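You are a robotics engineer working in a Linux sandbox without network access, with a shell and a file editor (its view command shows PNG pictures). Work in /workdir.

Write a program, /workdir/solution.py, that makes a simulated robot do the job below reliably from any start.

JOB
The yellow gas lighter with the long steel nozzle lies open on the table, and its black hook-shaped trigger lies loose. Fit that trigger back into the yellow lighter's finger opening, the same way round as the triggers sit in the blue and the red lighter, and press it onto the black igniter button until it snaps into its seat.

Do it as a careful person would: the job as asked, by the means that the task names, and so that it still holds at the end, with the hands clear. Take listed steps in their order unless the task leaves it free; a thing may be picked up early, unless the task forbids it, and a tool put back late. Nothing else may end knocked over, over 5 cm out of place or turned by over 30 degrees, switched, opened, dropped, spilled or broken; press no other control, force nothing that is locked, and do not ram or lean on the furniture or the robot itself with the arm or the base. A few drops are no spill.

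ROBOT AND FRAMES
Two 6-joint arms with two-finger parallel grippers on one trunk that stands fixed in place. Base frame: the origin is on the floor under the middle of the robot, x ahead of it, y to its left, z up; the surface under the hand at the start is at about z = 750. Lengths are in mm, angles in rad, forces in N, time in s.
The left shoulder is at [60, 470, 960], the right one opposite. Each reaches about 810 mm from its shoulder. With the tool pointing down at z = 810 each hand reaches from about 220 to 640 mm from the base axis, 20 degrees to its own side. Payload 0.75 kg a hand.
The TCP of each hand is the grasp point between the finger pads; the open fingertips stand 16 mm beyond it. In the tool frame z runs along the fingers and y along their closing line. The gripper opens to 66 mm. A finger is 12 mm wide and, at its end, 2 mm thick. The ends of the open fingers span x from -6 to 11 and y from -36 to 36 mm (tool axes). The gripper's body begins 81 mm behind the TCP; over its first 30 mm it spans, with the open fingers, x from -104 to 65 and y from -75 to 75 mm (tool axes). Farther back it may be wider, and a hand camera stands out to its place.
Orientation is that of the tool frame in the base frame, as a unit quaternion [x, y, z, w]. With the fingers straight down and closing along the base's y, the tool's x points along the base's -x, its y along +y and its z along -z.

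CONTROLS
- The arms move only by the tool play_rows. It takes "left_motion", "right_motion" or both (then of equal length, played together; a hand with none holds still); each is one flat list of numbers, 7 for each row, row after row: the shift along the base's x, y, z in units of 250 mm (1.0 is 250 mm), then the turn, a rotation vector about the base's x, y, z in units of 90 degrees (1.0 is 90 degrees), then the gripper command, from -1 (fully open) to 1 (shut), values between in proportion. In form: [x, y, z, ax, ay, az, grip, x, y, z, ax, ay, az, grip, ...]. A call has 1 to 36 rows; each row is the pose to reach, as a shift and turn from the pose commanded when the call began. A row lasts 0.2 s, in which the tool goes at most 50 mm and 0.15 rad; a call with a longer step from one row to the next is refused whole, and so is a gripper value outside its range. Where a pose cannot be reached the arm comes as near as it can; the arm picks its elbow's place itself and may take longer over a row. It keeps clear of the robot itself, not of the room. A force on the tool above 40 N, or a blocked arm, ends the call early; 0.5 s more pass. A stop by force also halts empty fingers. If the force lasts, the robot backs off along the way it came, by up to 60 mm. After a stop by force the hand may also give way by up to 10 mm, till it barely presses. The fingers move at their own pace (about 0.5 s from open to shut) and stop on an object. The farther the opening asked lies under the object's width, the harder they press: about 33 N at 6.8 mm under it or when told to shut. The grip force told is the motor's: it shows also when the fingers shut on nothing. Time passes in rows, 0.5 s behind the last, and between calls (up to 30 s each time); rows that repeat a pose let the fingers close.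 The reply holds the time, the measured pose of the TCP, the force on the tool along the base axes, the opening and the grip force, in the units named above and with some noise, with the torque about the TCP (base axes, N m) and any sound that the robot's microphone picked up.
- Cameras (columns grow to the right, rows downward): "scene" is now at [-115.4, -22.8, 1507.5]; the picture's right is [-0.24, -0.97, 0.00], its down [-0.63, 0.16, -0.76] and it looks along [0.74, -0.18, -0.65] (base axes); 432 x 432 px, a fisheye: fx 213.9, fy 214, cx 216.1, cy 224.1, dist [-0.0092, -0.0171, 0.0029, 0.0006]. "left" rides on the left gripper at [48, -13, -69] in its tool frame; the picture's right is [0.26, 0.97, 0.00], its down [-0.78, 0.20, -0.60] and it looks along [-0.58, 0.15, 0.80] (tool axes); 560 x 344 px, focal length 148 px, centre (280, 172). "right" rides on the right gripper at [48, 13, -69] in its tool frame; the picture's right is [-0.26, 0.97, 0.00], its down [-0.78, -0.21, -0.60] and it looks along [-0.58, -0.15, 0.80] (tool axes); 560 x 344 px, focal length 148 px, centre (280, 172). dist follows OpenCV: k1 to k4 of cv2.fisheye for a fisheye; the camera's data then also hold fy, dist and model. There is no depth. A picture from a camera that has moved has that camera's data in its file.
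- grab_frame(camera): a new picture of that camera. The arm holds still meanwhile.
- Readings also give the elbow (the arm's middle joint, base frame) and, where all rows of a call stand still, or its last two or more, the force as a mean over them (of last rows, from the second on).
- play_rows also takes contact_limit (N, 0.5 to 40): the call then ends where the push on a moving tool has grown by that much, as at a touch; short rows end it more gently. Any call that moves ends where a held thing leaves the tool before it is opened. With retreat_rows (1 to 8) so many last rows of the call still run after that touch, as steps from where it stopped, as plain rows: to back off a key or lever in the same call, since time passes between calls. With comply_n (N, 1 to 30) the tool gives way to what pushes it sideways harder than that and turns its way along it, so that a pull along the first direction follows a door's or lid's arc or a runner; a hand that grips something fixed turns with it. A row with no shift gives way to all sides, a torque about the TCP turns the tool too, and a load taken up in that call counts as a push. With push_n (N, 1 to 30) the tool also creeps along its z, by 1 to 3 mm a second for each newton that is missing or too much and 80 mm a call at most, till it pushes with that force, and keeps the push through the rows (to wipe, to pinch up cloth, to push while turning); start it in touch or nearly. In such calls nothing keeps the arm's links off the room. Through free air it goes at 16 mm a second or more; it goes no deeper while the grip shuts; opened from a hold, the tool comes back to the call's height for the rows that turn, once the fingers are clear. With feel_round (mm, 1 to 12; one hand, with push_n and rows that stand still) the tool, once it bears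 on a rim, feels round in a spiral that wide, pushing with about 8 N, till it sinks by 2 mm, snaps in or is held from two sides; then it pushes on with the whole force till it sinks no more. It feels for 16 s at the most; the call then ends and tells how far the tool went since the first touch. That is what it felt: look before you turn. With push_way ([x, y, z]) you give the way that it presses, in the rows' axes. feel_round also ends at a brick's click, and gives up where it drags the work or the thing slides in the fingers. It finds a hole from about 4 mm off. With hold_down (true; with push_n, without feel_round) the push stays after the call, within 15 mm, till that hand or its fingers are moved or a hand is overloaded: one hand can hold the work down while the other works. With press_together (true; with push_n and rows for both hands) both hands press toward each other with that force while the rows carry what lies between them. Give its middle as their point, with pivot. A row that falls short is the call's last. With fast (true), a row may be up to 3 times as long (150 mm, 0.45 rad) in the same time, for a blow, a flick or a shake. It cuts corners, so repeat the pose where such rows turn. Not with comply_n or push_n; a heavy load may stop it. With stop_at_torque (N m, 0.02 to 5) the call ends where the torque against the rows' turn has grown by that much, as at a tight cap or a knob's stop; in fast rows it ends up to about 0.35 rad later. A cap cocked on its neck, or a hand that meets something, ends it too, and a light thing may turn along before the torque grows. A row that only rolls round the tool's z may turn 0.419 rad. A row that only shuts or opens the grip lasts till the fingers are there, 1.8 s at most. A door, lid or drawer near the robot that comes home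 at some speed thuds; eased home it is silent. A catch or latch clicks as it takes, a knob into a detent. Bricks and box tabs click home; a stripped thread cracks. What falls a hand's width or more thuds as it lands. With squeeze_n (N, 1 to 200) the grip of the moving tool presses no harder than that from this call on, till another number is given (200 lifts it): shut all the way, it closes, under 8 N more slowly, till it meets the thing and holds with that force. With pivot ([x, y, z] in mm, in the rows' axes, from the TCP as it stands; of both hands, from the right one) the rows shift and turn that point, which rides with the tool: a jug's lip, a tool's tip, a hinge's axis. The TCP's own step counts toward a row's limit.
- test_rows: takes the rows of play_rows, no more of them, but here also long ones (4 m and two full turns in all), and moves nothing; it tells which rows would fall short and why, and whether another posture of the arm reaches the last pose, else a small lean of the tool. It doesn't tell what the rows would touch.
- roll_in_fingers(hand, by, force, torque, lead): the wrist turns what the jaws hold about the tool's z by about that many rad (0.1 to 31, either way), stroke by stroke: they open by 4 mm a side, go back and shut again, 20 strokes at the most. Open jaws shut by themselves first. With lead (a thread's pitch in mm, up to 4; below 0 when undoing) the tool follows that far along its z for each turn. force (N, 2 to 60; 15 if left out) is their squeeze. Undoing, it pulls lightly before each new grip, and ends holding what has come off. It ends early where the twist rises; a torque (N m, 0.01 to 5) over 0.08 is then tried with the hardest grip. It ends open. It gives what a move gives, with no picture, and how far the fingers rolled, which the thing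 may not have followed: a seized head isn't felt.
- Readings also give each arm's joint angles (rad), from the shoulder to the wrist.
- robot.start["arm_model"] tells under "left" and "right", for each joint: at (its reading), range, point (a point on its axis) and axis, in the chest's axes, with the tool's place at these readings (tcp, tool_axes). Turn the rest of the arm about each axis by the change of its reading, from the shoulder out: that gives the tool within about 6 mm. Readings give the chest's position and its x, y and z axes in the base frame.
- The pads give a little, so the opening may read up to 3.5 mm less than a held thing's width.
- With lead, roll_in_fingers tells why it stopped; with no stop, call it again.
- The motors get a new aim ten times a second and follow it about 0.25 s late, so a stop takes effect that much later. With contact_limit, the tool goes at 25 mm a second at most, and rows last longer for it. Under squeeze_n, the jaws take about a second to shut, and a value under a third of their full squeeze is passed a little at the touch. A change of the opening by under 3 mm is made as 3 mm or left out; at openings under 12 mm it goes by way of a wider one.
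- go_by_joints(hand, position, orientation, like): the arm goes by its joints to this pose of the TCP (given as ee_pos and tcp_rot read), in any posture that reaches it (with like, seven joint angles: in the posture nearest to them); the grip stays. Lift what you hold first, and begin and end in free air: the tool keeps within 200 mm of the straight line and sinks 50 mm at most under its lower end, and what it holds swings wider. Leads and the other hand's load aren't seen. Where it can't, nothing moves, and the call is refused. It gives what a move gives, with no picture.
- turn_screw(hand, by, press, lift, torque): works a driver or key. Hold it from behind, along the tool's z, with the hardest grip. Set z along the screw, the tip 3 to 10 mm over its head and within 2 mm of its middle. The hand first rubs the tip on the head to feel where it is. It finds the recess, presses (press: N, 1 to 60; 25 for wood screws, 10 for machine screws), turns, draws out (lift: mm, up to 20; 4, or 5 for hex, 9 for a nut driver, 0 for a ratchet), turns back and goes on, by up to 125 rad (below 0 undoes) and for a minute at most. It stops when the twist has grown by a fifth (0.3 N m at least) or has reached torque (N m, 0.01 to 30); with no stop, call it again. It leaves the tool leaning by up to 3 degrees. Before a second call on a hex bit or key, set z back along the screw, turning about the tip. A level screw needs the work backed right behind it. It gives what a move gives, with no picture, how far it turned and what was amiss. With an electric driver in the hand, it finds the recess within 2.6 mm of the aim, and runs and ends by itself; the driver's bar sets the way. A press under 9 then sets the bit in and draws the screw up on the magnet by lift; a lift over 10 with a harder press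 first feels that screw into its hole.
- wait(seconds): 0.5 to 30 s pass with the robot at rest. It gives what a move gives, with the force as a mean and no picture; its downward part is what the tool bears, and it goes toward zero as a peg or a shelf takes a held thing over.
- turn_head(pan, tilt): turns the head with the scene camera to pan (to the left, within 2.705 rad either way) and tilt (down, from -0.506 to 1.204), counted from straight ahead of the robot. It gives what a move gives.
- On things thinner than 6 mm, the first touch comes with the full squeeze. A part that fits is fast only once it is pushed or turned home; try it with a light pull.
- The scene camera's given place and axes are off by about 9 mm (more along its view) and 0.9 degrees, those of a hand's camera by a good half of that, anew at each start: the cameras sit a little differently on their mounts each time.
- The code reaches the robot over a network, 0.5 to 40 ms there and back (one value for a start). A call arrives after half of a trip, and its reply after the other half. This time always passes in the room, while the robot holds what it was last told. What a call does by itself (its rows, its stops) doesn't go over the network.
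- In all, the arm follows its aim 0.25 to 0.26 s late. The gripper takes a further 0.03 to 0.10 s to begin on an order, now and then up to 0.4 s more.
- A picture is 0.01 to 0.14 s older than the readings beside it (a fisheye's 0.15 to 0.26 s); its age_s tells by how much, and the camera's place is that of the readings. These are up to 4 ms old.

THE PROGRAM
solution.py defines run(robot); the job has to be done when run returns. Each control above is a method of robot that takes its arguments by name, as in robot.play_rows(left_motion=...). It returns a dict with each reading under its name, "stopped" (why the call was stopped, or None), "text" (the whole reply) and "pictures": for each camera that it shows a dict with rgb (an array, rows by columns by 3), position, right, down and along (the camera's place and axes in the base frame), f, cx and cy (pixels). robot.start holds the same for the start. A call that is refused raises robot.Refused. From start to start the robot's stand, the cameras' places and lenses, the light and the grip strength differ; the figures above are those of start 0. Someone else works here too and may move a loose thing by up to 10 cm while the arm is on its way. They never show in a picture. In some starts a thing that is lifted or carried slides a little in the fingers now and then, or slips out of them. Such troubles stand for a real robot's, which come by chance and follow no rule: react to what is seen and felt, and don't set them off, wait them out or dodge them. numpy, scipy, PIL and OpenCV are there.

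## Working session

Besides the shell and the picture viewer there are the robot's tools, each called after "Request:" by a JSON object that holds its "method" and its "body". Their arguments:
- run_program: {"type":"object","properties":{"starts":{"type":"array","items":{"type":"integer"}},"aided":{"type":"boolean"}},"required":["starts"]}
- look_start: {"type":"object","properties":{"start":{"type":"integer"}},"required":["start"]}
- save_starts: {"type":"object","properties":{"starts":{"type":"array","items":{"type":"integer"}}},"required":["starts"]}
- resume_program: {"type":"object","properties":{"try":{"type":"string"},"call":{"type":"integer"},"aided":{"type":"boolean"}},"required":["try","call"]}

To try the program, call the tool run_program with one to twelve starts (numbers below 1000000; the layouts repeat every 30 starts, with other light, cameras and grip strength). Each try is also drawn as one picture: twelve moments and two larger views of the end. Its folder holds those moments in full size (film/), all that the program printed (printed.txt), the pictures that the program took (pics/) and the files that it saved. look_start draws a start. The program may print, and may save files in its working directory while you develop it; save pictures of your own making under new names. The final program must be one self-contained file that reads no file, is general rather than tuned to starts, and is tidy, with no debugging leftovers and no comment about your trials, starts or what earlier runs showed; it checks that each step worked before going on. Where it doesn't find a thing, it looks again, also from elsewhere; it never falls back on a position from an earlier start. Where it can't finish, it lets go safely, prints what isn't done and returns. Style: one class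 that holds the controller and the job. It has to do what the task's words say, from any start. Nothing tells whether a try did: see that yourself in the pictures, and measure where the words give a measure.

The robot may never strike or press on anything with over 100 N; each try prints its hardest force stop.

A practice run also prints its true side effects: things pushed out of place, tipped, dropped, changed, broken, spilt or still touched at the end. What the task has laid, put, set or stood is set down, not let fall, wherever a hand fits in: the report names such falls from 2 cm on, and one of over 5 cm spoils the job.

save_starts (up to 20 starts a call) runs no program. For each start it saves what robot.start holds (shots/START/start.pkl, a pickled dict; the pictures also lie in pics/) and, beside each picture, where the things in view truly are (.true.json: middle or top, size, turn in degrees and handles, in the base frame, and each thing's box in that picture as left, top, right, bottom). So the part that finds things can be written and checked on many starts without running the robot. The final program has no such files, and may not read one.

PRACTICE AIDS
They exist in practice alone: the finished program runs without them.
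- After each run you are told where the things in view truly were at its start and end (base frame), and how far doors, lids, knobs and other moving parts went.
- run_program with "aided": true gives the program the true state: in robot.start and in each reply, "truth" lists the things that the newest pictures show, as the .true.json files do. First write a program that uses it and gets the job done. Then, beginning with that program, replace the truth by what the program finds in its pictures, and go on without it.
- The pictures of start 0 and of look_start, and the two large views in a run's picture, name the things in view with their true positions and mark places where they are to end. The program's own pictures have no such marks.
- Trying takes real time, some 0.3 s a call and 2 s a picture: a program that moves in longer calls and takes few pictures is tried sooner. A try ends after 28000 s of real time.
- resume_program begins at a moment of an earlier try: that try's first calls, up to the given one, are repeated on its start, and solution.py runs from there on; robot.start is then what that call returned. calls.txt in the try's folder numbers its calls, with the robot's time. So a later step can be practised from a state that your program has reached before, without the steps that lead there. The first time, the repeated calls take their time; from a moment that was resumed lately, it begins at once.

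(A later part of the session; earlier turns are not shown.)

Request:
{"method": "run_program", "body": {"starts": [200,201,202,203,204,205,206,207,208,209]}}

```text
start 200: the program ran to its end; ended at 177 s after 108 calls; force stops 0; side effects: none; picture: runs/068_start200/film.png
truly, at the start (base frame, mm): yellow lighter igniter button middle [327.0, 11.0, 759.0], slid to -0.0 (shut 0.0, open 4.0); lighter cover middle [575.0, -343.0, 764.0], turned 3.0 degrees; ignition wire middle [355.0, 8.0, 761.0]; gas hose middle [348.0, 5.0, 756.0]; gas lighter middle [631.0, -340.0, 757.0], turned 3.0 degrees; lighter trigger middle [598.0, -339.0, 759.0], turned -90.0 degrees; gas lighter middle [381.0, 5.0, 757.0], turned 0.0 degrees; lighter cover middle [585.0, -417.0, 764.0], turned -4.0 degrees; lighter trigger middle [608.0, -415.0, 759.0], turned -90.0 degrees; gas lighter middle [641.0, -420.0, 757.0], turned -4.0 degrees; lighter collar middle [646.0, -346.0, 759.0], turned 5.0 degrees; lighter cover middle [598.0, 84.0, 755.0], turned 58.0 degrees; small screwdriver middle [625.0, -107.0, 758.0], turned 51.0 degrees; lighter collar middle [656.0, -428.0, 759.0], turned -2.0 degrees; lighter trigger middle [435.0, -87.0, 754.0], turned -90.0 degrees; tape roll middle [622.0, 245.0, 763.0], turned -70.0 degrees
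truly, at the end (base frame, mm): yellow lighter igniter button middle [325.0, 12.0, 759.0], slid to -0.0 (shut 0.0, open 4.0); lighter cover middle [575.0, -343.0, 764.0], turned 3.0 degrees; pliers middle [548.0, 462.0, 758.0], turned -22.0 degrees; lighter cover middle [585.0, -417.0, 764.0], turned -4.0 degrees; gas lighter middle [631.0, -340.0, 757.0], turned 3.0 degrees; gas lighter middle [641.0, -420.0, 757.0], turned -4.0 degrees; yellow lighter gas lever middle [314.0, 2.0, 761.0], slid to -0.0 (shut 0.0, open 4.0); yellow lighter flame lever middle [305.0, -12.0, 759.0], turned to 0.0 degrees (shut -14.0, open 14.0); lighter trigger middle [348.0, 7.0, 759.0], turned -107.0 degrees; ignition wire middle [352.0, 8.0, 757.0]; gas hose middle [345.0, 5.0, 756.0]; gas lighter middle [379.0, 6.0, 757.0], turned 1.0 degrees; tape roll middle [622.0, 245.0, 763.0], turned -70.0 degrees; lighter collar middle [646.0, -346.0, 759.0], turned 5.0 degrees; small screwdriver middle [625.0, -107.0, 758.0], turned 51.0 degrees; candle snuffer middle [536.0, -617.0, 766.0], turned -78.0 degrees
truly, parts that move: yellow lighter igniter button slides from 0 (shut) to 4 (open) mm: -0 at the start, -0 to 0.1 on the way, -0 at the end; yellow lighter gas lever slides from 0 (shut) to 4 (open) mm: -0 at the start, -0 to -0 on the way, -0 at the end; yellow lighter flame lever turns from -14 (shut) to 14 (open) degrees: 0 at the start, 0 to 0 on the way, 0 at the end; tweezer arm turns from 0 (shut) to 4 (open) degrees: -0 at the start, -0 to -0 on the way, -0 at the end
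The trigger has snapped into its seat.

start 201: the program ran to its end; ended at 123 s after 88 calls; force stops 0; side effects: none; picture: runs/068_start201/film.png
truly, at the start (base frame, mm): lighter trigger middle [435.0, 13.0, 754.0], turned -90.0 degrees; ignition wire middle [355.0, 108.0, 761.0]; small screwdriver middle [625.0, -7.0, 758.0], turned 51.0 degrees; gas lighter middle [381.0, 105.0, 757.0], turned 0.0 degrees; tape roll middle [622.0, 345.0, 763.0], turned -70.0 degrees; lighter cover middle [575.0, -243.0, 764.0], turned 3.0 degrees; lighter cover middle [598.0, 184.0, 755.0], turned 58.0 degrees; tweezers middle [555.0, 476.0, 754.0], turned -8.0 degrees; lighter trigger middle [598.0, -239.0, 759.0], turned -90.0 degrees; gas lighter middle [631.0, -240.0, 757.0], turned 3.0 degrees; lighter cover middle [585.0, -317.0, 764.0], turned -4.0 degrees; lighter collar middle [647.0, -246.0, 759.0], turned 5.0 degrees; pliers middle [548.0, 562.0, 758.0], turned -22.0 degrees; lighter collar middle [690.0, -16.0, 759.0], turned -174.0 degrees; lighter trigger middle [608.0, -315.0, 759.0], turned -90.0 degrees; gas lighter middle [642.0, -320.0, 757.0], turned -4.0 degrees
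truly, at the end (base frame, mm): yellow lighter igniter button middle [324.0, 113.0, 759.0], slid to -0.0 (shut 0.0, open 4.0); yellow lighter gas lever middle [313.0, 103.0, 761.0], slid to -0.0 (shut 0.0, open 4.0); lighter trigger middle [347.0, 108.0, 759.0], turned -109.0 degrees; ignition wire middle [351.0, 108.0, 757.0]; gas hose middle [344.0, 106.0, 756.0]; gas lighter middle [378.0, 106.0, 757.0], turned 0.0 degrees; yellow lighter flame lever middle [303.0, 90.0, 759.0], turned to 0.0 degrees (shut -14.0, open 14.0); lighter cover middle [585.0, -317.0, 764.0], turned -4.0 degrees; lighter cover middle [575.0, -243.0, 764.0], turned 3.0 degrees; gas lighter middle [642.0, -320.0, 757.0], turned -4.0 degrees; gas lighter middle [631.0, -240.0, 757.0], turned 3.0 degrees; tape roll middle [622.0, 345.0, 763.0], turned -70.0 degrees; candle snuffer middle [536.0, -517.0, 766.0], turned -78.0 degrees; lighter cover middle [598.0, 184.0, 755.0], turned 58.0 degrees; lighter collar middle [647.0, -246.0, 759.0], turned 5.0 degrees
truly, parts that move: yellow lighter igniter button slides from 0 (shut) to 4 (open) mm: -0 at the start, -0 to 0.1 on the way, -0 at the end; yellow lighter gas lever slides from 0 (shut) to 4 (open) mm: -0 at the start, -0 to -0 on the way, -0 at the end; yellow lighter flame lever turns from -14 (shut) to 14 (open) degrees: 0 at the start, 0 to 0 on the way, 0 at the end
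The trigger has snapped into its seat.

start 202: the program ran to its end; ended at 143 s after 97 calls; force stops 0; side effects: none; picture: runs/068_start202/film.png
truly, at the start (base frame, mm): ignition wire middle [355.0, 58.0, 761.0]; yellow lighter gas lever middle [316.0, 51.0, 761.0], slid to -0.0 (shut 0.0, open 4.0); gas lighter middle [381.0, 55.0, 757.0], turned 0.0 degrees; yellow lighter flame lever middle [307.0, 38.0, 759.0], turned to 0.0 degrees (shut -14.0, open 14.0); lighter trigger middle [435.0, -37.0, 754.0], turned -90.0 degrees; lighter cover middle [598.0, 135.0, 755.0], turned 58.0 degrees; lighter cover middle [575.0, -293.0, 764.0], turned 3.0 degrees; small screwdriver middle [625.0, -57.0, 758.0], turned 51.0 degrees; gas lighter middle [631.0, -290.0, 757.0], turned 3.0 degrees; lighter trigger middle [598.0, -289.0, 759.0], turned -90.0 degrees; lace mat middle [650.0, 50.0, 750.0], its own corners [[526.0, 223.0, 750.0], [526.0, -123.0, 750.0], [774.0, -123.0, 750.0], [774.0, 223.0, 750.0]], 100% lying open; tape roll middle [622.0, 295.0, 763.0], turned -70.0 degrees; lighter cover middle [585.0, -366.0, 764.0], turned -4.0 degrees; gas lighter middle [642.0, -370.0, 757.0], turned -4.0 degrees
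truly, at the end (base frame, mm): yellow lighter igniter button middle [326.0, 60.0, 759.0], slid to -0.0 (shut 0.0, open 4.0); lighter cover middle [575.0, -293.0, 764.0], turned 3.0 degrees; yellow lighter gas lever middle [315.0, 50.0, 761.0], slid to -0.0 (shut 0.0, open 4.0); lighter trigger middle [349.0, 55.0, 759.0], turned -108.0 degrees; ignition wire middle [353.0, 56.0, 757.0]; gas hose middle [346.0, 53.0, 756.0]; lighter cover middle [585.0, -366.0, 764.0], turned -4.0 degrees; gas lighter middle [380.0, 54.0, 757.0], turned 0.0 degrees; yellow lighter flame lever middle [305.0, 37.0, 759.0], turned to 0.0 degrees (shut -14.0, open 14.0); gas lighter middle [631.0, -290.0, 757.0], turned 3.0 degrees; gas lighter middle [642.0, -370.0, 757.0], turned -4.0 degrees; tape roll middle [622.0, 295.0, 763.0], turned -70.0 degrees; candle snuffer middle [536.0, -566.0, 766.0], turned -78.0 degrees; lighter collar middle [647.0, -296.0, 759.0], turned 6.0 degrees; lighter cover middle [598.0, 135.0, 755.0], turned 58.0 degrees; small screwdriver middle [625.0, -57.0, 758.0], turned 51.0 degrees
truly, parts that move: yellow lighter gas lever slides from 0 (shut) to 4 (open) mm: -0 at the start, -0 to -0 on the way, -0 at the end; yellow lighter flame lever turns from -14 (shut) to 14 (open) degrees: 0 at the start, 0 to 0 on the way, 0 at the end; yellow lighter igniter button slides from 0 (shut) to 4 (open) mm: -0 at the start, -0 to 0.2 on the way, -0 at the end
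The trigger has snapped into its seat.

start 203: the program ran to its end; ended at 122 s after 83 calls; force stops 0; side effects: none; picture: runs/068_start203/film.png
truly, at the start (base frame, mm): yellow lighter igniter button middle [327.0, 11.0, 759.0], slid to -0.0 (shut 0.0, open 4.0); lighter trigger middle [435.0, -87.0, 754.0], turned -90.0 degrees; ignition wire middle [355.0, 8.0, 761.0]; yellow lighter gas lever middle [316.0, 1.0, 761.0], slid to -0.0 (shut 0.0, open 4.0); gas hose middle [348.0, 5.0, 756.0]; gas lighter middle [381.0, 5.0, 757.0], turned 0.0 degrees; yellow lighter flame lever middle [307.0, -12.0, 759.0], turned to 0.0 degrees (shut -14.0, open 14.0); small screwdriver middle [625.0, -107.0, 758.0], turned 51.0 degrees; lighter cover middle [575.0, -343.0, 764.0], turned 3.0 degrees; lighter trigger middle [598.0, -339.0, 759.0], turned -90.0 degrees; gas lighter middle [631.0, -340.0, 757.0], turned 3.0 degrees; lighter cover middle [598.0, 85.0, 755.0], turned 58.0 degrees; lighter collar middle [690.0, -116.0, 759.0], turned -174.0 degrees; lighter cover middle [585.0, -416.0, 764.0], turned -4.0 degrees; lighter collar middle [647.0, -346.0, 759.0], turned 6.0 degrees; lace mat middle [650.0, 0.0, 750.0], its own corners [[526.0, 173.0, 750.0], [526.0, -173.0, 750.0], [774.0, -173.0, 750.0], [774.0, 173.0, 750.0]], 100% lying open
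truly, at the end (base frame, mm): yellow lighter igniter button middle [324.0, 9.0, 759.0], slid to -0.0 (shut 0.0, open 4.0); tweezers middle [555.0, 376.0, 754.0], turned -8.0 degrees; pliers middle [548.0, 463.0, 758.0], turned -22.0 degrees; lighter cover middle [575.0, -343.0, 764.0], turned 3.0 degrees; lighter cover middle [585.0, -416.0, 764.0], turned -4.0 degrees; gas lighter middle [631.0, -340.0, 757.0], turned 3.0 degrees; yellow lighter flame lever middle [304.0, -14.0, 759.0], turned to 0.0 degrees (shut -14.0, open 14.0); yellow lighter gas lever middle [313.0, -1.0, 761.0], slid to -0.0 (shut 0.0, open 4.0); gas lighter middle [642.0, -420.0, 757.0], turned -4.0 degrees; lighter trigger middle [347.0, 4.0, 759.0], turned -109.0 degrees; ignition wire middle [352.0, 4.0, 757.0]; gas hose middle [345.0, 1.0, 756.0]; gas lighter middle [378.0, 1.0, 757.0], turned -1.0 degrees; tape roll middle [622.0, 245.0, 763.0], turned -70.0 degrees; small screwdriver middle [625.0, -107.0, 758.0], turned 51.0 degrees; lighter cover middle [598.0, 85.0, 755.0], turned 58.0 degrees
truly, parts that move: yellow lighter igniter button slides from 0 (shut) to 4 (open) mm: -0 at the start, -0 to -0 on the way, -0 at the end; yellow lighter gas lever slides from 0 (shut) to 4 (open) mm: -0 at the start, -0 to -0 on the way, -0 at the end; yellow lighter flame lever turns from -14 (shut) to 14 (open) degrees: 0 at the start, 0 to 0 on the way, 0 at the end
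The trigger has snapped into its seat.

start 204: the program ran to its end; ended at 114 s after 83 calls; force stops 0; side effects: none; picture: runs/068_start204/film.png
truly, at the start (base frame, mm): yellow lighter igniter button middle [327.0, 111.0, 759.0], slid to -0.0 (shut 0.0, open 4.0); lighter trigger middle [435.0, 13.0, 754.0], turned -90.0 degrees; ignition wire middle [355.0, 108.0, 761.0]; yellow lighter flame lever middle [307.0, 88.0, 759.0], turned to 0.0 degrees (shut -14.0, open 14.0); yellow lighter gas lever middle [316.0, 101.0, 761.0], slid to -0.0 (shut 0.0, open 4.0); gas lighter middle [381.0, 105.0, 757.0], turned 0.0 degrees; gas hose middle [348.0, 105.0, 756.0]; lighter cover middle [598.0, 185.0, 755.0], turned 58.0 degrees; tape roll middle [622.0, 345.0, 763.0], turned -70.0 degrees; small screwdriver middle [625.0, -7.0, 758.0], turned 51.0 degrees; lace mat middle [650.0, 100.0, 750.0], its own corners [[526.0, 273.0, 750.0], [526.0, -73.0, 750.0], [774.0, -73.0, 750.0], [774.0, 273.0, 750.0]], 100% lying open; lighter cover middle [575.0, -243.0, 764.0], turned 3.0 degrees; tweezers middle [555.0, 476.0, 754.0], turned -8.0 degrees; tweezer arm middle [550.0, 481.0, 754.0], turned to -0.0 degrees (shut 0.0, open 4.0); lighter trigger middle [598.0, -239.0, 759.0], turned -90.0 degrees; gas lighter middle [631.0, -240.0, 757.0], turned 3.0 degrees
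truly, at the end (base frame, mm): yellow lighter igniter button middle [326.0, 111.0, 759.0], slid to -0.0 (shut 0.0, open 4.0); yellow lighter gas lever middle [314.0, 101.0, 761.0], slid to -0.0 (shut 0.0, open 4.0); lighter trigger middle [349.0, 105.0, 759.0], turned -111.0 degrees; ignition wire middle [353.0, 106.0, 757.0]; gas hose middle [346.0, 103.0, 756.0]; gas lighter middle [380.0, 103.0, 757.0], turned -2.0 degrees; yellow lighter flame lever middle [305.0, 89.0, 759.0], turned to 0.0 degrees (shut -14.0, open 14.0); lighter cover middle [585.0, -316.0, 764.0], turned -4.0 degrees; lighter cover middle [575.0, -243.0, 764.0], turned 3.0 degrees; gas lighter middle [642.0, -320.0, 757.0], turned -4.0 degrees; gas lighter middle [631.0, -240.0, 757.0], turned 3.0 degrees; candle snuffer middle [536.0, -516.0, 766.0], turned -78.0 degrees; tape roll middle [622.0, 345.0, 763.0], turned -70.0 degrees; lighter cover middle [598.0, 185.0, 755.0], turned 58.0 degrees; lighter collar middle [647.0, -246.0, 759.0], turned 6.0 degrees
truly, parts that move: yellow lighter igniter button slides from 0 (shut) to 4 (open) mm: -0 at the start, -0 to 0.2 on the way, -0 at the end; yellow lighter flame lever turns from -14 (shut) to 14 (open) degrees: 0 at the start, 0 to 0 on the way, 0 at the end; yellow lighter gas lever slides from 0 (shut) to 4 (open) mm: -0 at the start, -0 to -0 on the way, -0 at the end; tweezer arm turns from 0 (shut) to 4 (open) degrees: -0 at the start, -0 to -0 on the way, -0 at the end
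The trigger has snapped into its seat.

start 205: the program ran to its end; ended at 144 s after 106 calls; force stops 0; side effects: none; picture: runs/068_start205/film.png
truly, at the start (base frame, mm): yellow lighter igniter button middle [327.0, 61.0, 759.0], slid to -0.0 (shut 0.0, open 4.0); ignition wire middle [355.0, 58.0, 761.0]; gas hose middle [348.0, 55.0, 756.0]; gas lighter middle [381.0, 55.0, 757.0], turned 0.0 degrees; yellow lighter gas lever middle [316.0, 51.0, 761.0], slid to -0.0 (shut 0.0, open 4.0); yellow lighter flame lever middle [307.0, 38.0, 759.0], turned to 0.0 degrees (shut -14.0, open 14.0); lighter trigger middle [435.0, -37.0, 754.0], turned -90.0 degrees; lighter cover middle [598.0, 134.0, 755.0], turned 58.0 degrees; tape roll middle [622.0, 295.0, 763.0], turned -70.0 degrees; lace mat middle [650.0, 50.0, 750.0], its own corners [[526.0, 223.0, 750.0], [526.0, -123.0, 750.0], [774.0, -124.0, 750.0], [774.0, 223.0, 750.0]], 100% lying open; tweezers middle [555.0, 426.0, 754.0], turned -8.0 degrees; small screwdriver middle [625.0, -57.0, 758.0], turned 51.0 degrees; tweezer arm middle [550.0, 431.0, 754.0], turned to -0.0 degrees (shut 0.0, open 4.0); lighter cover middle [575.0, -293.0, 764.0], turned 3.0 degrees; gas lighter middle [631.0, -290.0, 757.0], turned 3.0 degrees; lighter trigger middle [598.0, -289.0, 759.0], turned -90.0 degrees
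truly, at the end (base frame, mm): yellow lighter igniter button middle [323.0, 63.0, 759.0], slid to -0.0 (shut 0.0, open 4.0); tweezers middle [555.0, 426.0, 754.0], turned -8.0 degrees; yellow lighter gas lever middle [312.0, 53.0, 761.0], slid to -0.0 (shut 0.0, open 4.0); lighter trigger middle [346.0, 58.0, 759.0], turned -108.0 degrees; lighter cover middle [575.0, -293.0, 764.0], turned 3.0 degrees; ignition wire middle [350.0, 59.0, 757.0]; gas hose middle [343.0, 56.0, 756.0]; gas lighter middle [377.0, 57.0, 757.0], turned 0.0 degrees; lighter cover middle [585.0, -367.0, 764.0], turned -4.0 degrees; yellow lighter flame lever middle [303.0, 40.0, 759.0], turned to 0.0 degrees (shut -14.0, open 14.0); pliers middle [548.0, 512.0, 758.0], turned -22.0 degrees; gas lighter middle [631.0, -290.0, 757.0], turned 3.0 degrees; gas lighter middle [641.0, -370.0, 757.0], turned -4.0 degrees; tape roll middle [622.0, 295.0, 763.0], turned -70.0 degrees; candle snuffer middle [536.0, -567.0, 766.0], turned -78.0 degrees; lighter cover middle [598.0, 134.0, 755.0], turned 58.0 degrees
truly, parts that move: yellow lighter igniter button slides from 0 (shut) to 4 (open) mm: -0 at the start, -0 to 0.5 on the way, -0 at the end; yellow lighter gas lever slides from 0 (shut) to 4 (open) mm: -0 at the start, -0 to -0 on the way, -0 at the end; yellow lighter flame lever turns from -14 (shut) to 14 (open) degrees: 0 at the start, 0 to 0 on the way, 0 at the end; tweezer arm turns from 0 (shut) to 4 (open) degrees: -0 at the start, -0 to -0 on the way, -0 at the end
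The trigger has snapped into its seat.

start 206: the program ran to its end; ended at 115 s after 81 calls; force stops 0; side effects: none; picture: runs/068_start206/film.png
truly, at the start (base frame, mm): ignition wire middle [355.0, 8.0, 761.0]; yellow lighter gas lever middle [316.0, 1.0, 761.0], slid to -0.0 (shut 0.0, open 4.0); gas lighter middle [381.0, 5.0, 757.0], turned 0.0 degrees; yellow lighter flame lever middle [307.0, -12.0, 759.0], turned to 0.0 degrees (shut -14.0, open 14.0); lighter trigger middle [435.0, -87.0, 754.0], turned -90.0 degrees; lighter cover middle [575.0, -343.0, 764.0], turned 3.0 degrees; lighter cover middle [598.0, 84.0, 755.0], turned 58.0 degrees; small screwdriver middle [625.0, -107.0, 758.0], turned 51.0 degrees; gas lighter middle [631.0, -340.0, 757.0], turned 3.0 degrees; lighter trigger middle [598.0, -339.0, 759.0], turned -90.0 degrees; lighter cover middle [585.0, -417.0, 764.0], turned -4.0 degrees; tape roll middle [622.0, 245.0, 763.0], turned -70.0 degrees; gas lighter middle [641.0, -420.0, 757.0], turned -4.0 degrees; lace mat middle [650.0, 0.0, 750.0], its own corners [[526.0, 173.0, 750.0], [526.0, -173.0, 750.0], [774.0, -174.0, 750.0], [774.0, 173.0, 750.0]], 100% lying open; tweezers middle [555.0, 376.0, 754.0], turned -8.0 degrees; tweezer arm middle [550.0, 381.0, 754.0], turned to -0.0 degrees (shut 0.0, open 4.0)
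truly, at the end (base frame, mm): lighter cover middle [575.0, -343.0, 764.0], turned 3.0 degrees; pliers middle [548.0, 462.0, 758.0], turned -22.0 degrees; lighter cover middle [585.0, -417.0, 764.0], turned -4.0 degrees; gas lighter middle [631.0, -340.0, 757.0], turned 3.0 degrees; yellow lighter flame lever middle [305.0, -15.0, 759.0], turned to 0.0 degrees (shut -14.0, open 14.0); gas lighter middle [641.0, -420.0, 757.0], turned -4.0 degrees; yellow lighter gas lever middle [315.0, -2.0, 761.0], slid to -0.0 (shut 0.0, open 4.0); gas lighter middle [380.0, 0.0, 757.0], turned -1.0 degrees; lighter trigger middle [349.0, 2.0, 759.0], turned -109.0 degrees; gas hose middle [346.0, 0.0, 756.0]; ignition wire middle [353.0, 3.0, 757.0]; tape roll middle [622.0, 245.0, 763.0], turned -70.0 degrees; small screwdriver middle [625.0, -107.0, 758.0], turned 51.0 degrees; lighter cover middle [598.0, 84.0, 755.0], turned 58.0 degrees
truly, parts that move: yellow lighter gas lever slides from 0 (shut) to 4 (open) mm: -0 at the start, -0 to -0 on the way, -0 at the end; yellow lighter flame lever turns from -14 (shut) to 14 (open) degrees: 0 at the start, 0 to 0 on the way, 0 at the end; tweezer arm turns from 0 (shut) to 4 (open) degrees: -0 at the start, -0 to -0 on the way, -0 at the end; yellow lighter igniter button slides from 0 (shut) to 4 (open) mm: -0 at the start, -0 to 0.2 on the way, -0 at the end
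The trigger has snapped into its seat.

start 207: the program ran to its end; ended at 136 s after 104 calls; force stops 0; side effects: none; picture: runs/068_start207/film.png
truly, at the start (base frame, mm): yellow lighter flame lever middle [307.0, 88.0, 759.0], turned to 0.0 degrees (shut -14.0, open 14.0); yellow lighter gas lever middle [316.0, 101.0, 761.0], slid to -0.0 (shut 0.0, open 4.0); gas lighter middle [381.0, 105.0, 757.0], turned 0.0 degrees; ignition wire middle [355.0, 108.0, 761.0]; lighter trigger middle [435.0, 13.0, 754.0], turned -90.0 degrees; lighter cover middle [598.0, 184.0, 755.0], turned 58.0 degrees; small screwdriver middle [625.0, -7.0, 758.0], turned 51.0 degrees; lighter cover middle [575.0, -243.0, 764.0], turned 3.0 degrees; tape roll middle [622.0, 345.0, 763.0], turned -70.0 degrees; gas lighter middle [631.0, -240.0, 757.0], turned 3.0 degrees; lighter trigger middle [598.0, -239.0, 759.0], turned -90.0 degrees; lace mat middle [650.0, 100.0, 750.0], its own corners [[526.0, 273.0, 750.0], [526.0, -73.0, 750.0], [774.0, -74.0, 750.0], [774.0, 273.0, 750.0]], 100% lying open; lighter cover middle [585.0, -317.0, 764.0], turned -4.0 degrees
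truly, at the end (base frame, mm): yellow lighter igniter button middle [326.0, 111.0, 759.0], slid to -0.0 (shut 0.0, open 4.0); yellow lighter gas lever middle [316.0, 100.0, 761.0], slid to -0.0 (shut 0.0, open 4.0); lighter trigger middle [349.0, 108.0, 759.0], turned -103.0 degrees; ignition wire middle [353.0, 109.0, 757.0]; gas hose middle [347.0, 105.0, 756.0]; gas lighter middle [380.0, 109.0, 757.0], turned 5.0 degrees; yellow lighter flame lever middle [308.0, 86.0, 759.0], turned to 0.0 degrees (shut -14.0, open 14.0); lighter cover middle [585.0, -317.0, 764.0], turned -4.0 degrees; lighter cover middle [575.0, -243.0, 764.0], turned 3.0 degrees; gas lighter middle [642.0, -320.0, 757.0], turned -4.0 degrees; gas lighter middle [631.0, -240.0, 757.0], turned 3.0 degrees; candle snuffer middle [536.0, -517.0, 766.0], turned -78.0 degrees; tape roll middle [622.0, 345.0, 763.0], turned -70.0 degrees; lighter cover middle [598.0, 184.0, 755.0], turned 58.0 degrees
truly, parts that move: yellow lighter flame lever turns from -14 (shut) to 14 (open) degrees: 0 at the start, 0 to 0 on the way, 0 at the end; yellow lighter gas lever slides from 0 (shut) to 4 (open) mm: -0 at the start, -0 to -0 on the way, -0 at the end; yellow lighter igniter button slides from 0 (shut) to 4 (open) mm: -0 at the start, -0 to 0.2 on the way, -0 at the end
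The trigger has snapped into its seat.

start 208: the program ran to its end; ended at 120 s after 82 calls; force stops 0; side effects: none; picture: runs/068_start208/film.png
truly, at the start (base frame, mm): ignition wire middle [355.0, 58.0, 761.0]; yellow lighter gas lever middle [316.0, 51.0, 761.0], slid to -0.0 (shut 0.0, open 4.0); gas lighter middle [381.0, 55.0, 757.0], turned 0.0 degrees; gas hose middle [348.0, 55.0, 756.0]; lighter trigger middle [435.0, -37.0, 754.0], turned -90.0 degrees; yellow lighter flame lever middle [307.0, 38.0, 759.0], turned to 0.0 degrees (shut -14.0, open 14.0); small screwdriver middle [625.0, -57.0, 758.0], turned 51.0 degrees; lighter cover middle [575.0, -293.0, 764.0], turned 3.0 degrees; lighter cover middle [598.0, 134.0, 755.0], turned 58.0 degrees; gas lighter middle [631.0, -290.0, 757.0], turned 3.0 degrees; lighter trigger middle [598.0, -289.0, 759.0], turned -90.0 degrees; lighter cover middle [585.0, -367.0, 764.0], turned -4.0 degrees; tape roll middle [622.0, 295.0, 763.0], turned -70.0 degrees; lace mat middle [650.0, 50.0, 750.0], its own corners [[526.0, 223.0, 750.0], [526.0, -123.0, 750.0], [774.0, -124.0, 750.0], [774.0, 223.0, 750.0]], 100% lying open; lighter collar middle [647.0, -296.0, 759.0], turned 5.0 degrees; lighter collar middle [690.0, -66.0, 759.0], turned -174.0 degrees
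truly, at the end (base frame, mm): yellow lighter igniter button middle [327.0, 61.0, 759.0], slid to -0.0 (shut 0.0, open 4.0); lighter cover middle [575.0, -293.0, 764.0], turned 3.0 degrees; yellow lighter gas lever middle [316.0, 51.0, 761.0], slid to -0.0 (shut 0.0, open 4.0); lighter trigger middle [350.0, 56.0, 759.0], turned -109.0 degrees; ignition wire middle [354.0, 56.0, 757.0]; gas hose middle [348.0, 54.0, 756.0]; gas lighter middle [381.0, 54.0, 757.0], turned 0.0 degrees; lighter cover middle [585.0, -367.0, 764.0], turned -4.0 degrees; yellow lighter flame lever middle [307.0, 38.0, 759.0], turned to 0.0 degrees (shut -14.0, open 14.0); pliers middle [548.0, 512.0, 758.0], turned -22.0 degrees; gas lighter middle [631.0, -290.0, 757.0], turned 3.0 degrees; gas lighter middle [641.0, -370.0, 757.0], turned -4.0 degrees; tape roll middle [622.0, 295.0, 763.0], turned -70.0 degrees; candle snuffer middle [536.0, -567.0, 766.0], turned -78.0 degrees; lighter cover middle [598.0, 134.0, 755.0], turned 58.0 degrees; lighter collar middle [647.0, -296.0, 759.0], turned 5.0 degrees
truly, parts that move: yellow lighter gas lever slides from 0 (shut) to 4 (open) mm: -0 at the start, -0 to -0 on the way, -0 at the end; yellow lighter flame lever turns from -14 (shut) to 14 (open) degrees: 0 at the start, 0 to 0 on the way, 0 at the end; yellow lighter igniter button slides from 0 (shut) to 4 (open) mm: -0 at the start, -0 to 0.1 on the way, -0 at the end
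The trigger has snapped into its seat.

start 209: the program ran to its end; ended at 124 s after 86 calls; force stops 0; side effects: none; picture: runs/068_start209/film.png
truly, at the start (base frame, mm): yellow lighter igniter button middle [327.0, 61.0, 759.0], slid to -0.0 (shut 0.0, open 4.0); lighter trigger middle [435.0, -37.0, 754.0], turned -90.0 degrees; ignition wire middle [355.0, 58.0, 761.0]; yellow lighter gas lever middle [316.0, 51.0, 761.0], slid to -0.0 (shut 0.0, open 4.0); gas lighter middle [381.0, 55.0, 757.0], turned 0.0 degrees; gas hose middle [348.0, 55.0, 756.0]; yellow lighter flame lever middle [307.0, 38.0, 759.0], turned to 0.0 degrees (shut -14.0, open 14.0); lighter cover middle [575.0, -293.0, 764.0], turned 3.0 degrees; small screwdriver middle [625.0, -57.0, 758.0], turned 51.0 degrees; gas lighter middle [631.0, -290.0, 757.0], turned 3.0 degrees; lighter trigger middle [598.0, -289.0, 759.0], turned -90.0 degrees; lighter cover middle [585.0, -367.0, 764.0], turned -4.0 degrees; lighter collar middle [647.0, -296.0, 759.0], turned 5.0 degrees; gas lighter middle [641.0, -370.0, 757.0], turned -4.0 degrees; lighter trigger middle [608.0, -365.0, 759.0], turned -90.0 degrees; lighter cover middle [598.0, 134.0, 755.0], turned 58.0 degrees
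truly, at the end (base frame, mm): yellow lighter igniter button middle [327.0, 61.0, 759.0], slid to -0.0 (shut 0.0, open 4.0); lighter cover middle [575.0, -293.0, 764.0], turned 3.0 degrees; yellow lighter gas lever middle [315.0, 51.0, 761.0], slid to -0.0 (shut 0.0, open 4.0); lighter trigger middle [350.0, 56.0, 759.0], turned -108.0 degrees; ignition wire middle [354.0, 56.0, 757.0]; gas hose middle [347.0, 54.0, 756.0]; gas lighter middle [381.0, 54.0, 757.0], turned 0.0 degrees; lighter cover middle [585.0, -367.0, 764.0], turned -4.0 degrees; yellow lighter flame lever middle [306.0, 38.0, 759.0], turned to 0.0 degrees (shut -14.0, open 14.0); pliers middle [548.0, 512.0, 758.0], turned -22.0 degrees; gas lighter middle [631.0, -290.0, 757.0], turned 3.0 degrees; lighter trigger middle [598.0, -289.0, 759.0], turned -90.0 degrees; gas lighter middle [641.0, -370.0, 757.0], turned -4.0 degrees; tape roll middle [622.0, 295.0, 763.0], turned -70.0 degrees; candle snuffer middle [536.0, -567.0, 766.0], turned -78.0 degrees; lighter cover middle [598.0, 134.0, 755.0], turned 58.0 degrees
truly, parts that move: yellow lighter igniter button slides from 0 (shut) to 4 (open) mm: -0 at the start, -0 to -0 on the way, -0 at the end; yellow lighter gas lever slides from 0 (shut) to 4 (open) mm: -0 at the start, -0 to -0 on the way, -0 at the end; yellow lighter flame lever turns from -14 (shut) to 14 (open) degrees: 0 at the start, 0 to 0 on the way, 0 at the end
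The trigger has snapped into its seat.
```

```bash
cd /workdir; ls; cmp solution.py final1.py && echo same; wc solution.py; ls runs | tail -15
```

```text
__pycache__
an3.py
an4.py
an5.py
an6.py
crop.py
e1.py
e2.py
e3.py
ed1.py
ed2.py
ed3.py
ed4.py
ed5.py
final.sh
final1.py
fing.pkl
fing.py
geo.py
hull.py
laid.pkl
lb.py
lg.py
lib.py
lig.pkl
ligfit.py
log.txt
lviews.pkl
lwalls.pkl
mk.sh
old_sol.py
ov.py
pics
pl.py
plot.py
pp.py
refit_t.py
runs
sfm.py
sfm_L.pkl
shots
show.py
solution.py
src
src_037
src_044
src_047
src_058
src_062
src_068
src_068f
src_final1
src_old
st.py
st2.py
start0
sub.py
sv.py
sv2.py
t1.py
t10.py
t11.py
t12.py
t13.py
t14.py
t15.py
t16.py
t17.py
t18.py
t19.py
t2.py
t20.py
t21.py
t22.py
t23.py
t3.py
t30.py
t4.py
t5.py
t6.py
t7.py
t8.py
t9.py
trig.pkl
trig.py
v
views_L.pkl
vis.py
xr.sh
zoom.py
same
  977  5927 47376 solution.py
063_start119
064_start119
065_start108
066_start119
067_start108
068_start200
068_start201
068_start202
068_start203
068_start204
068_start205
068_start206
068_start207
068_start208
068_start209
```

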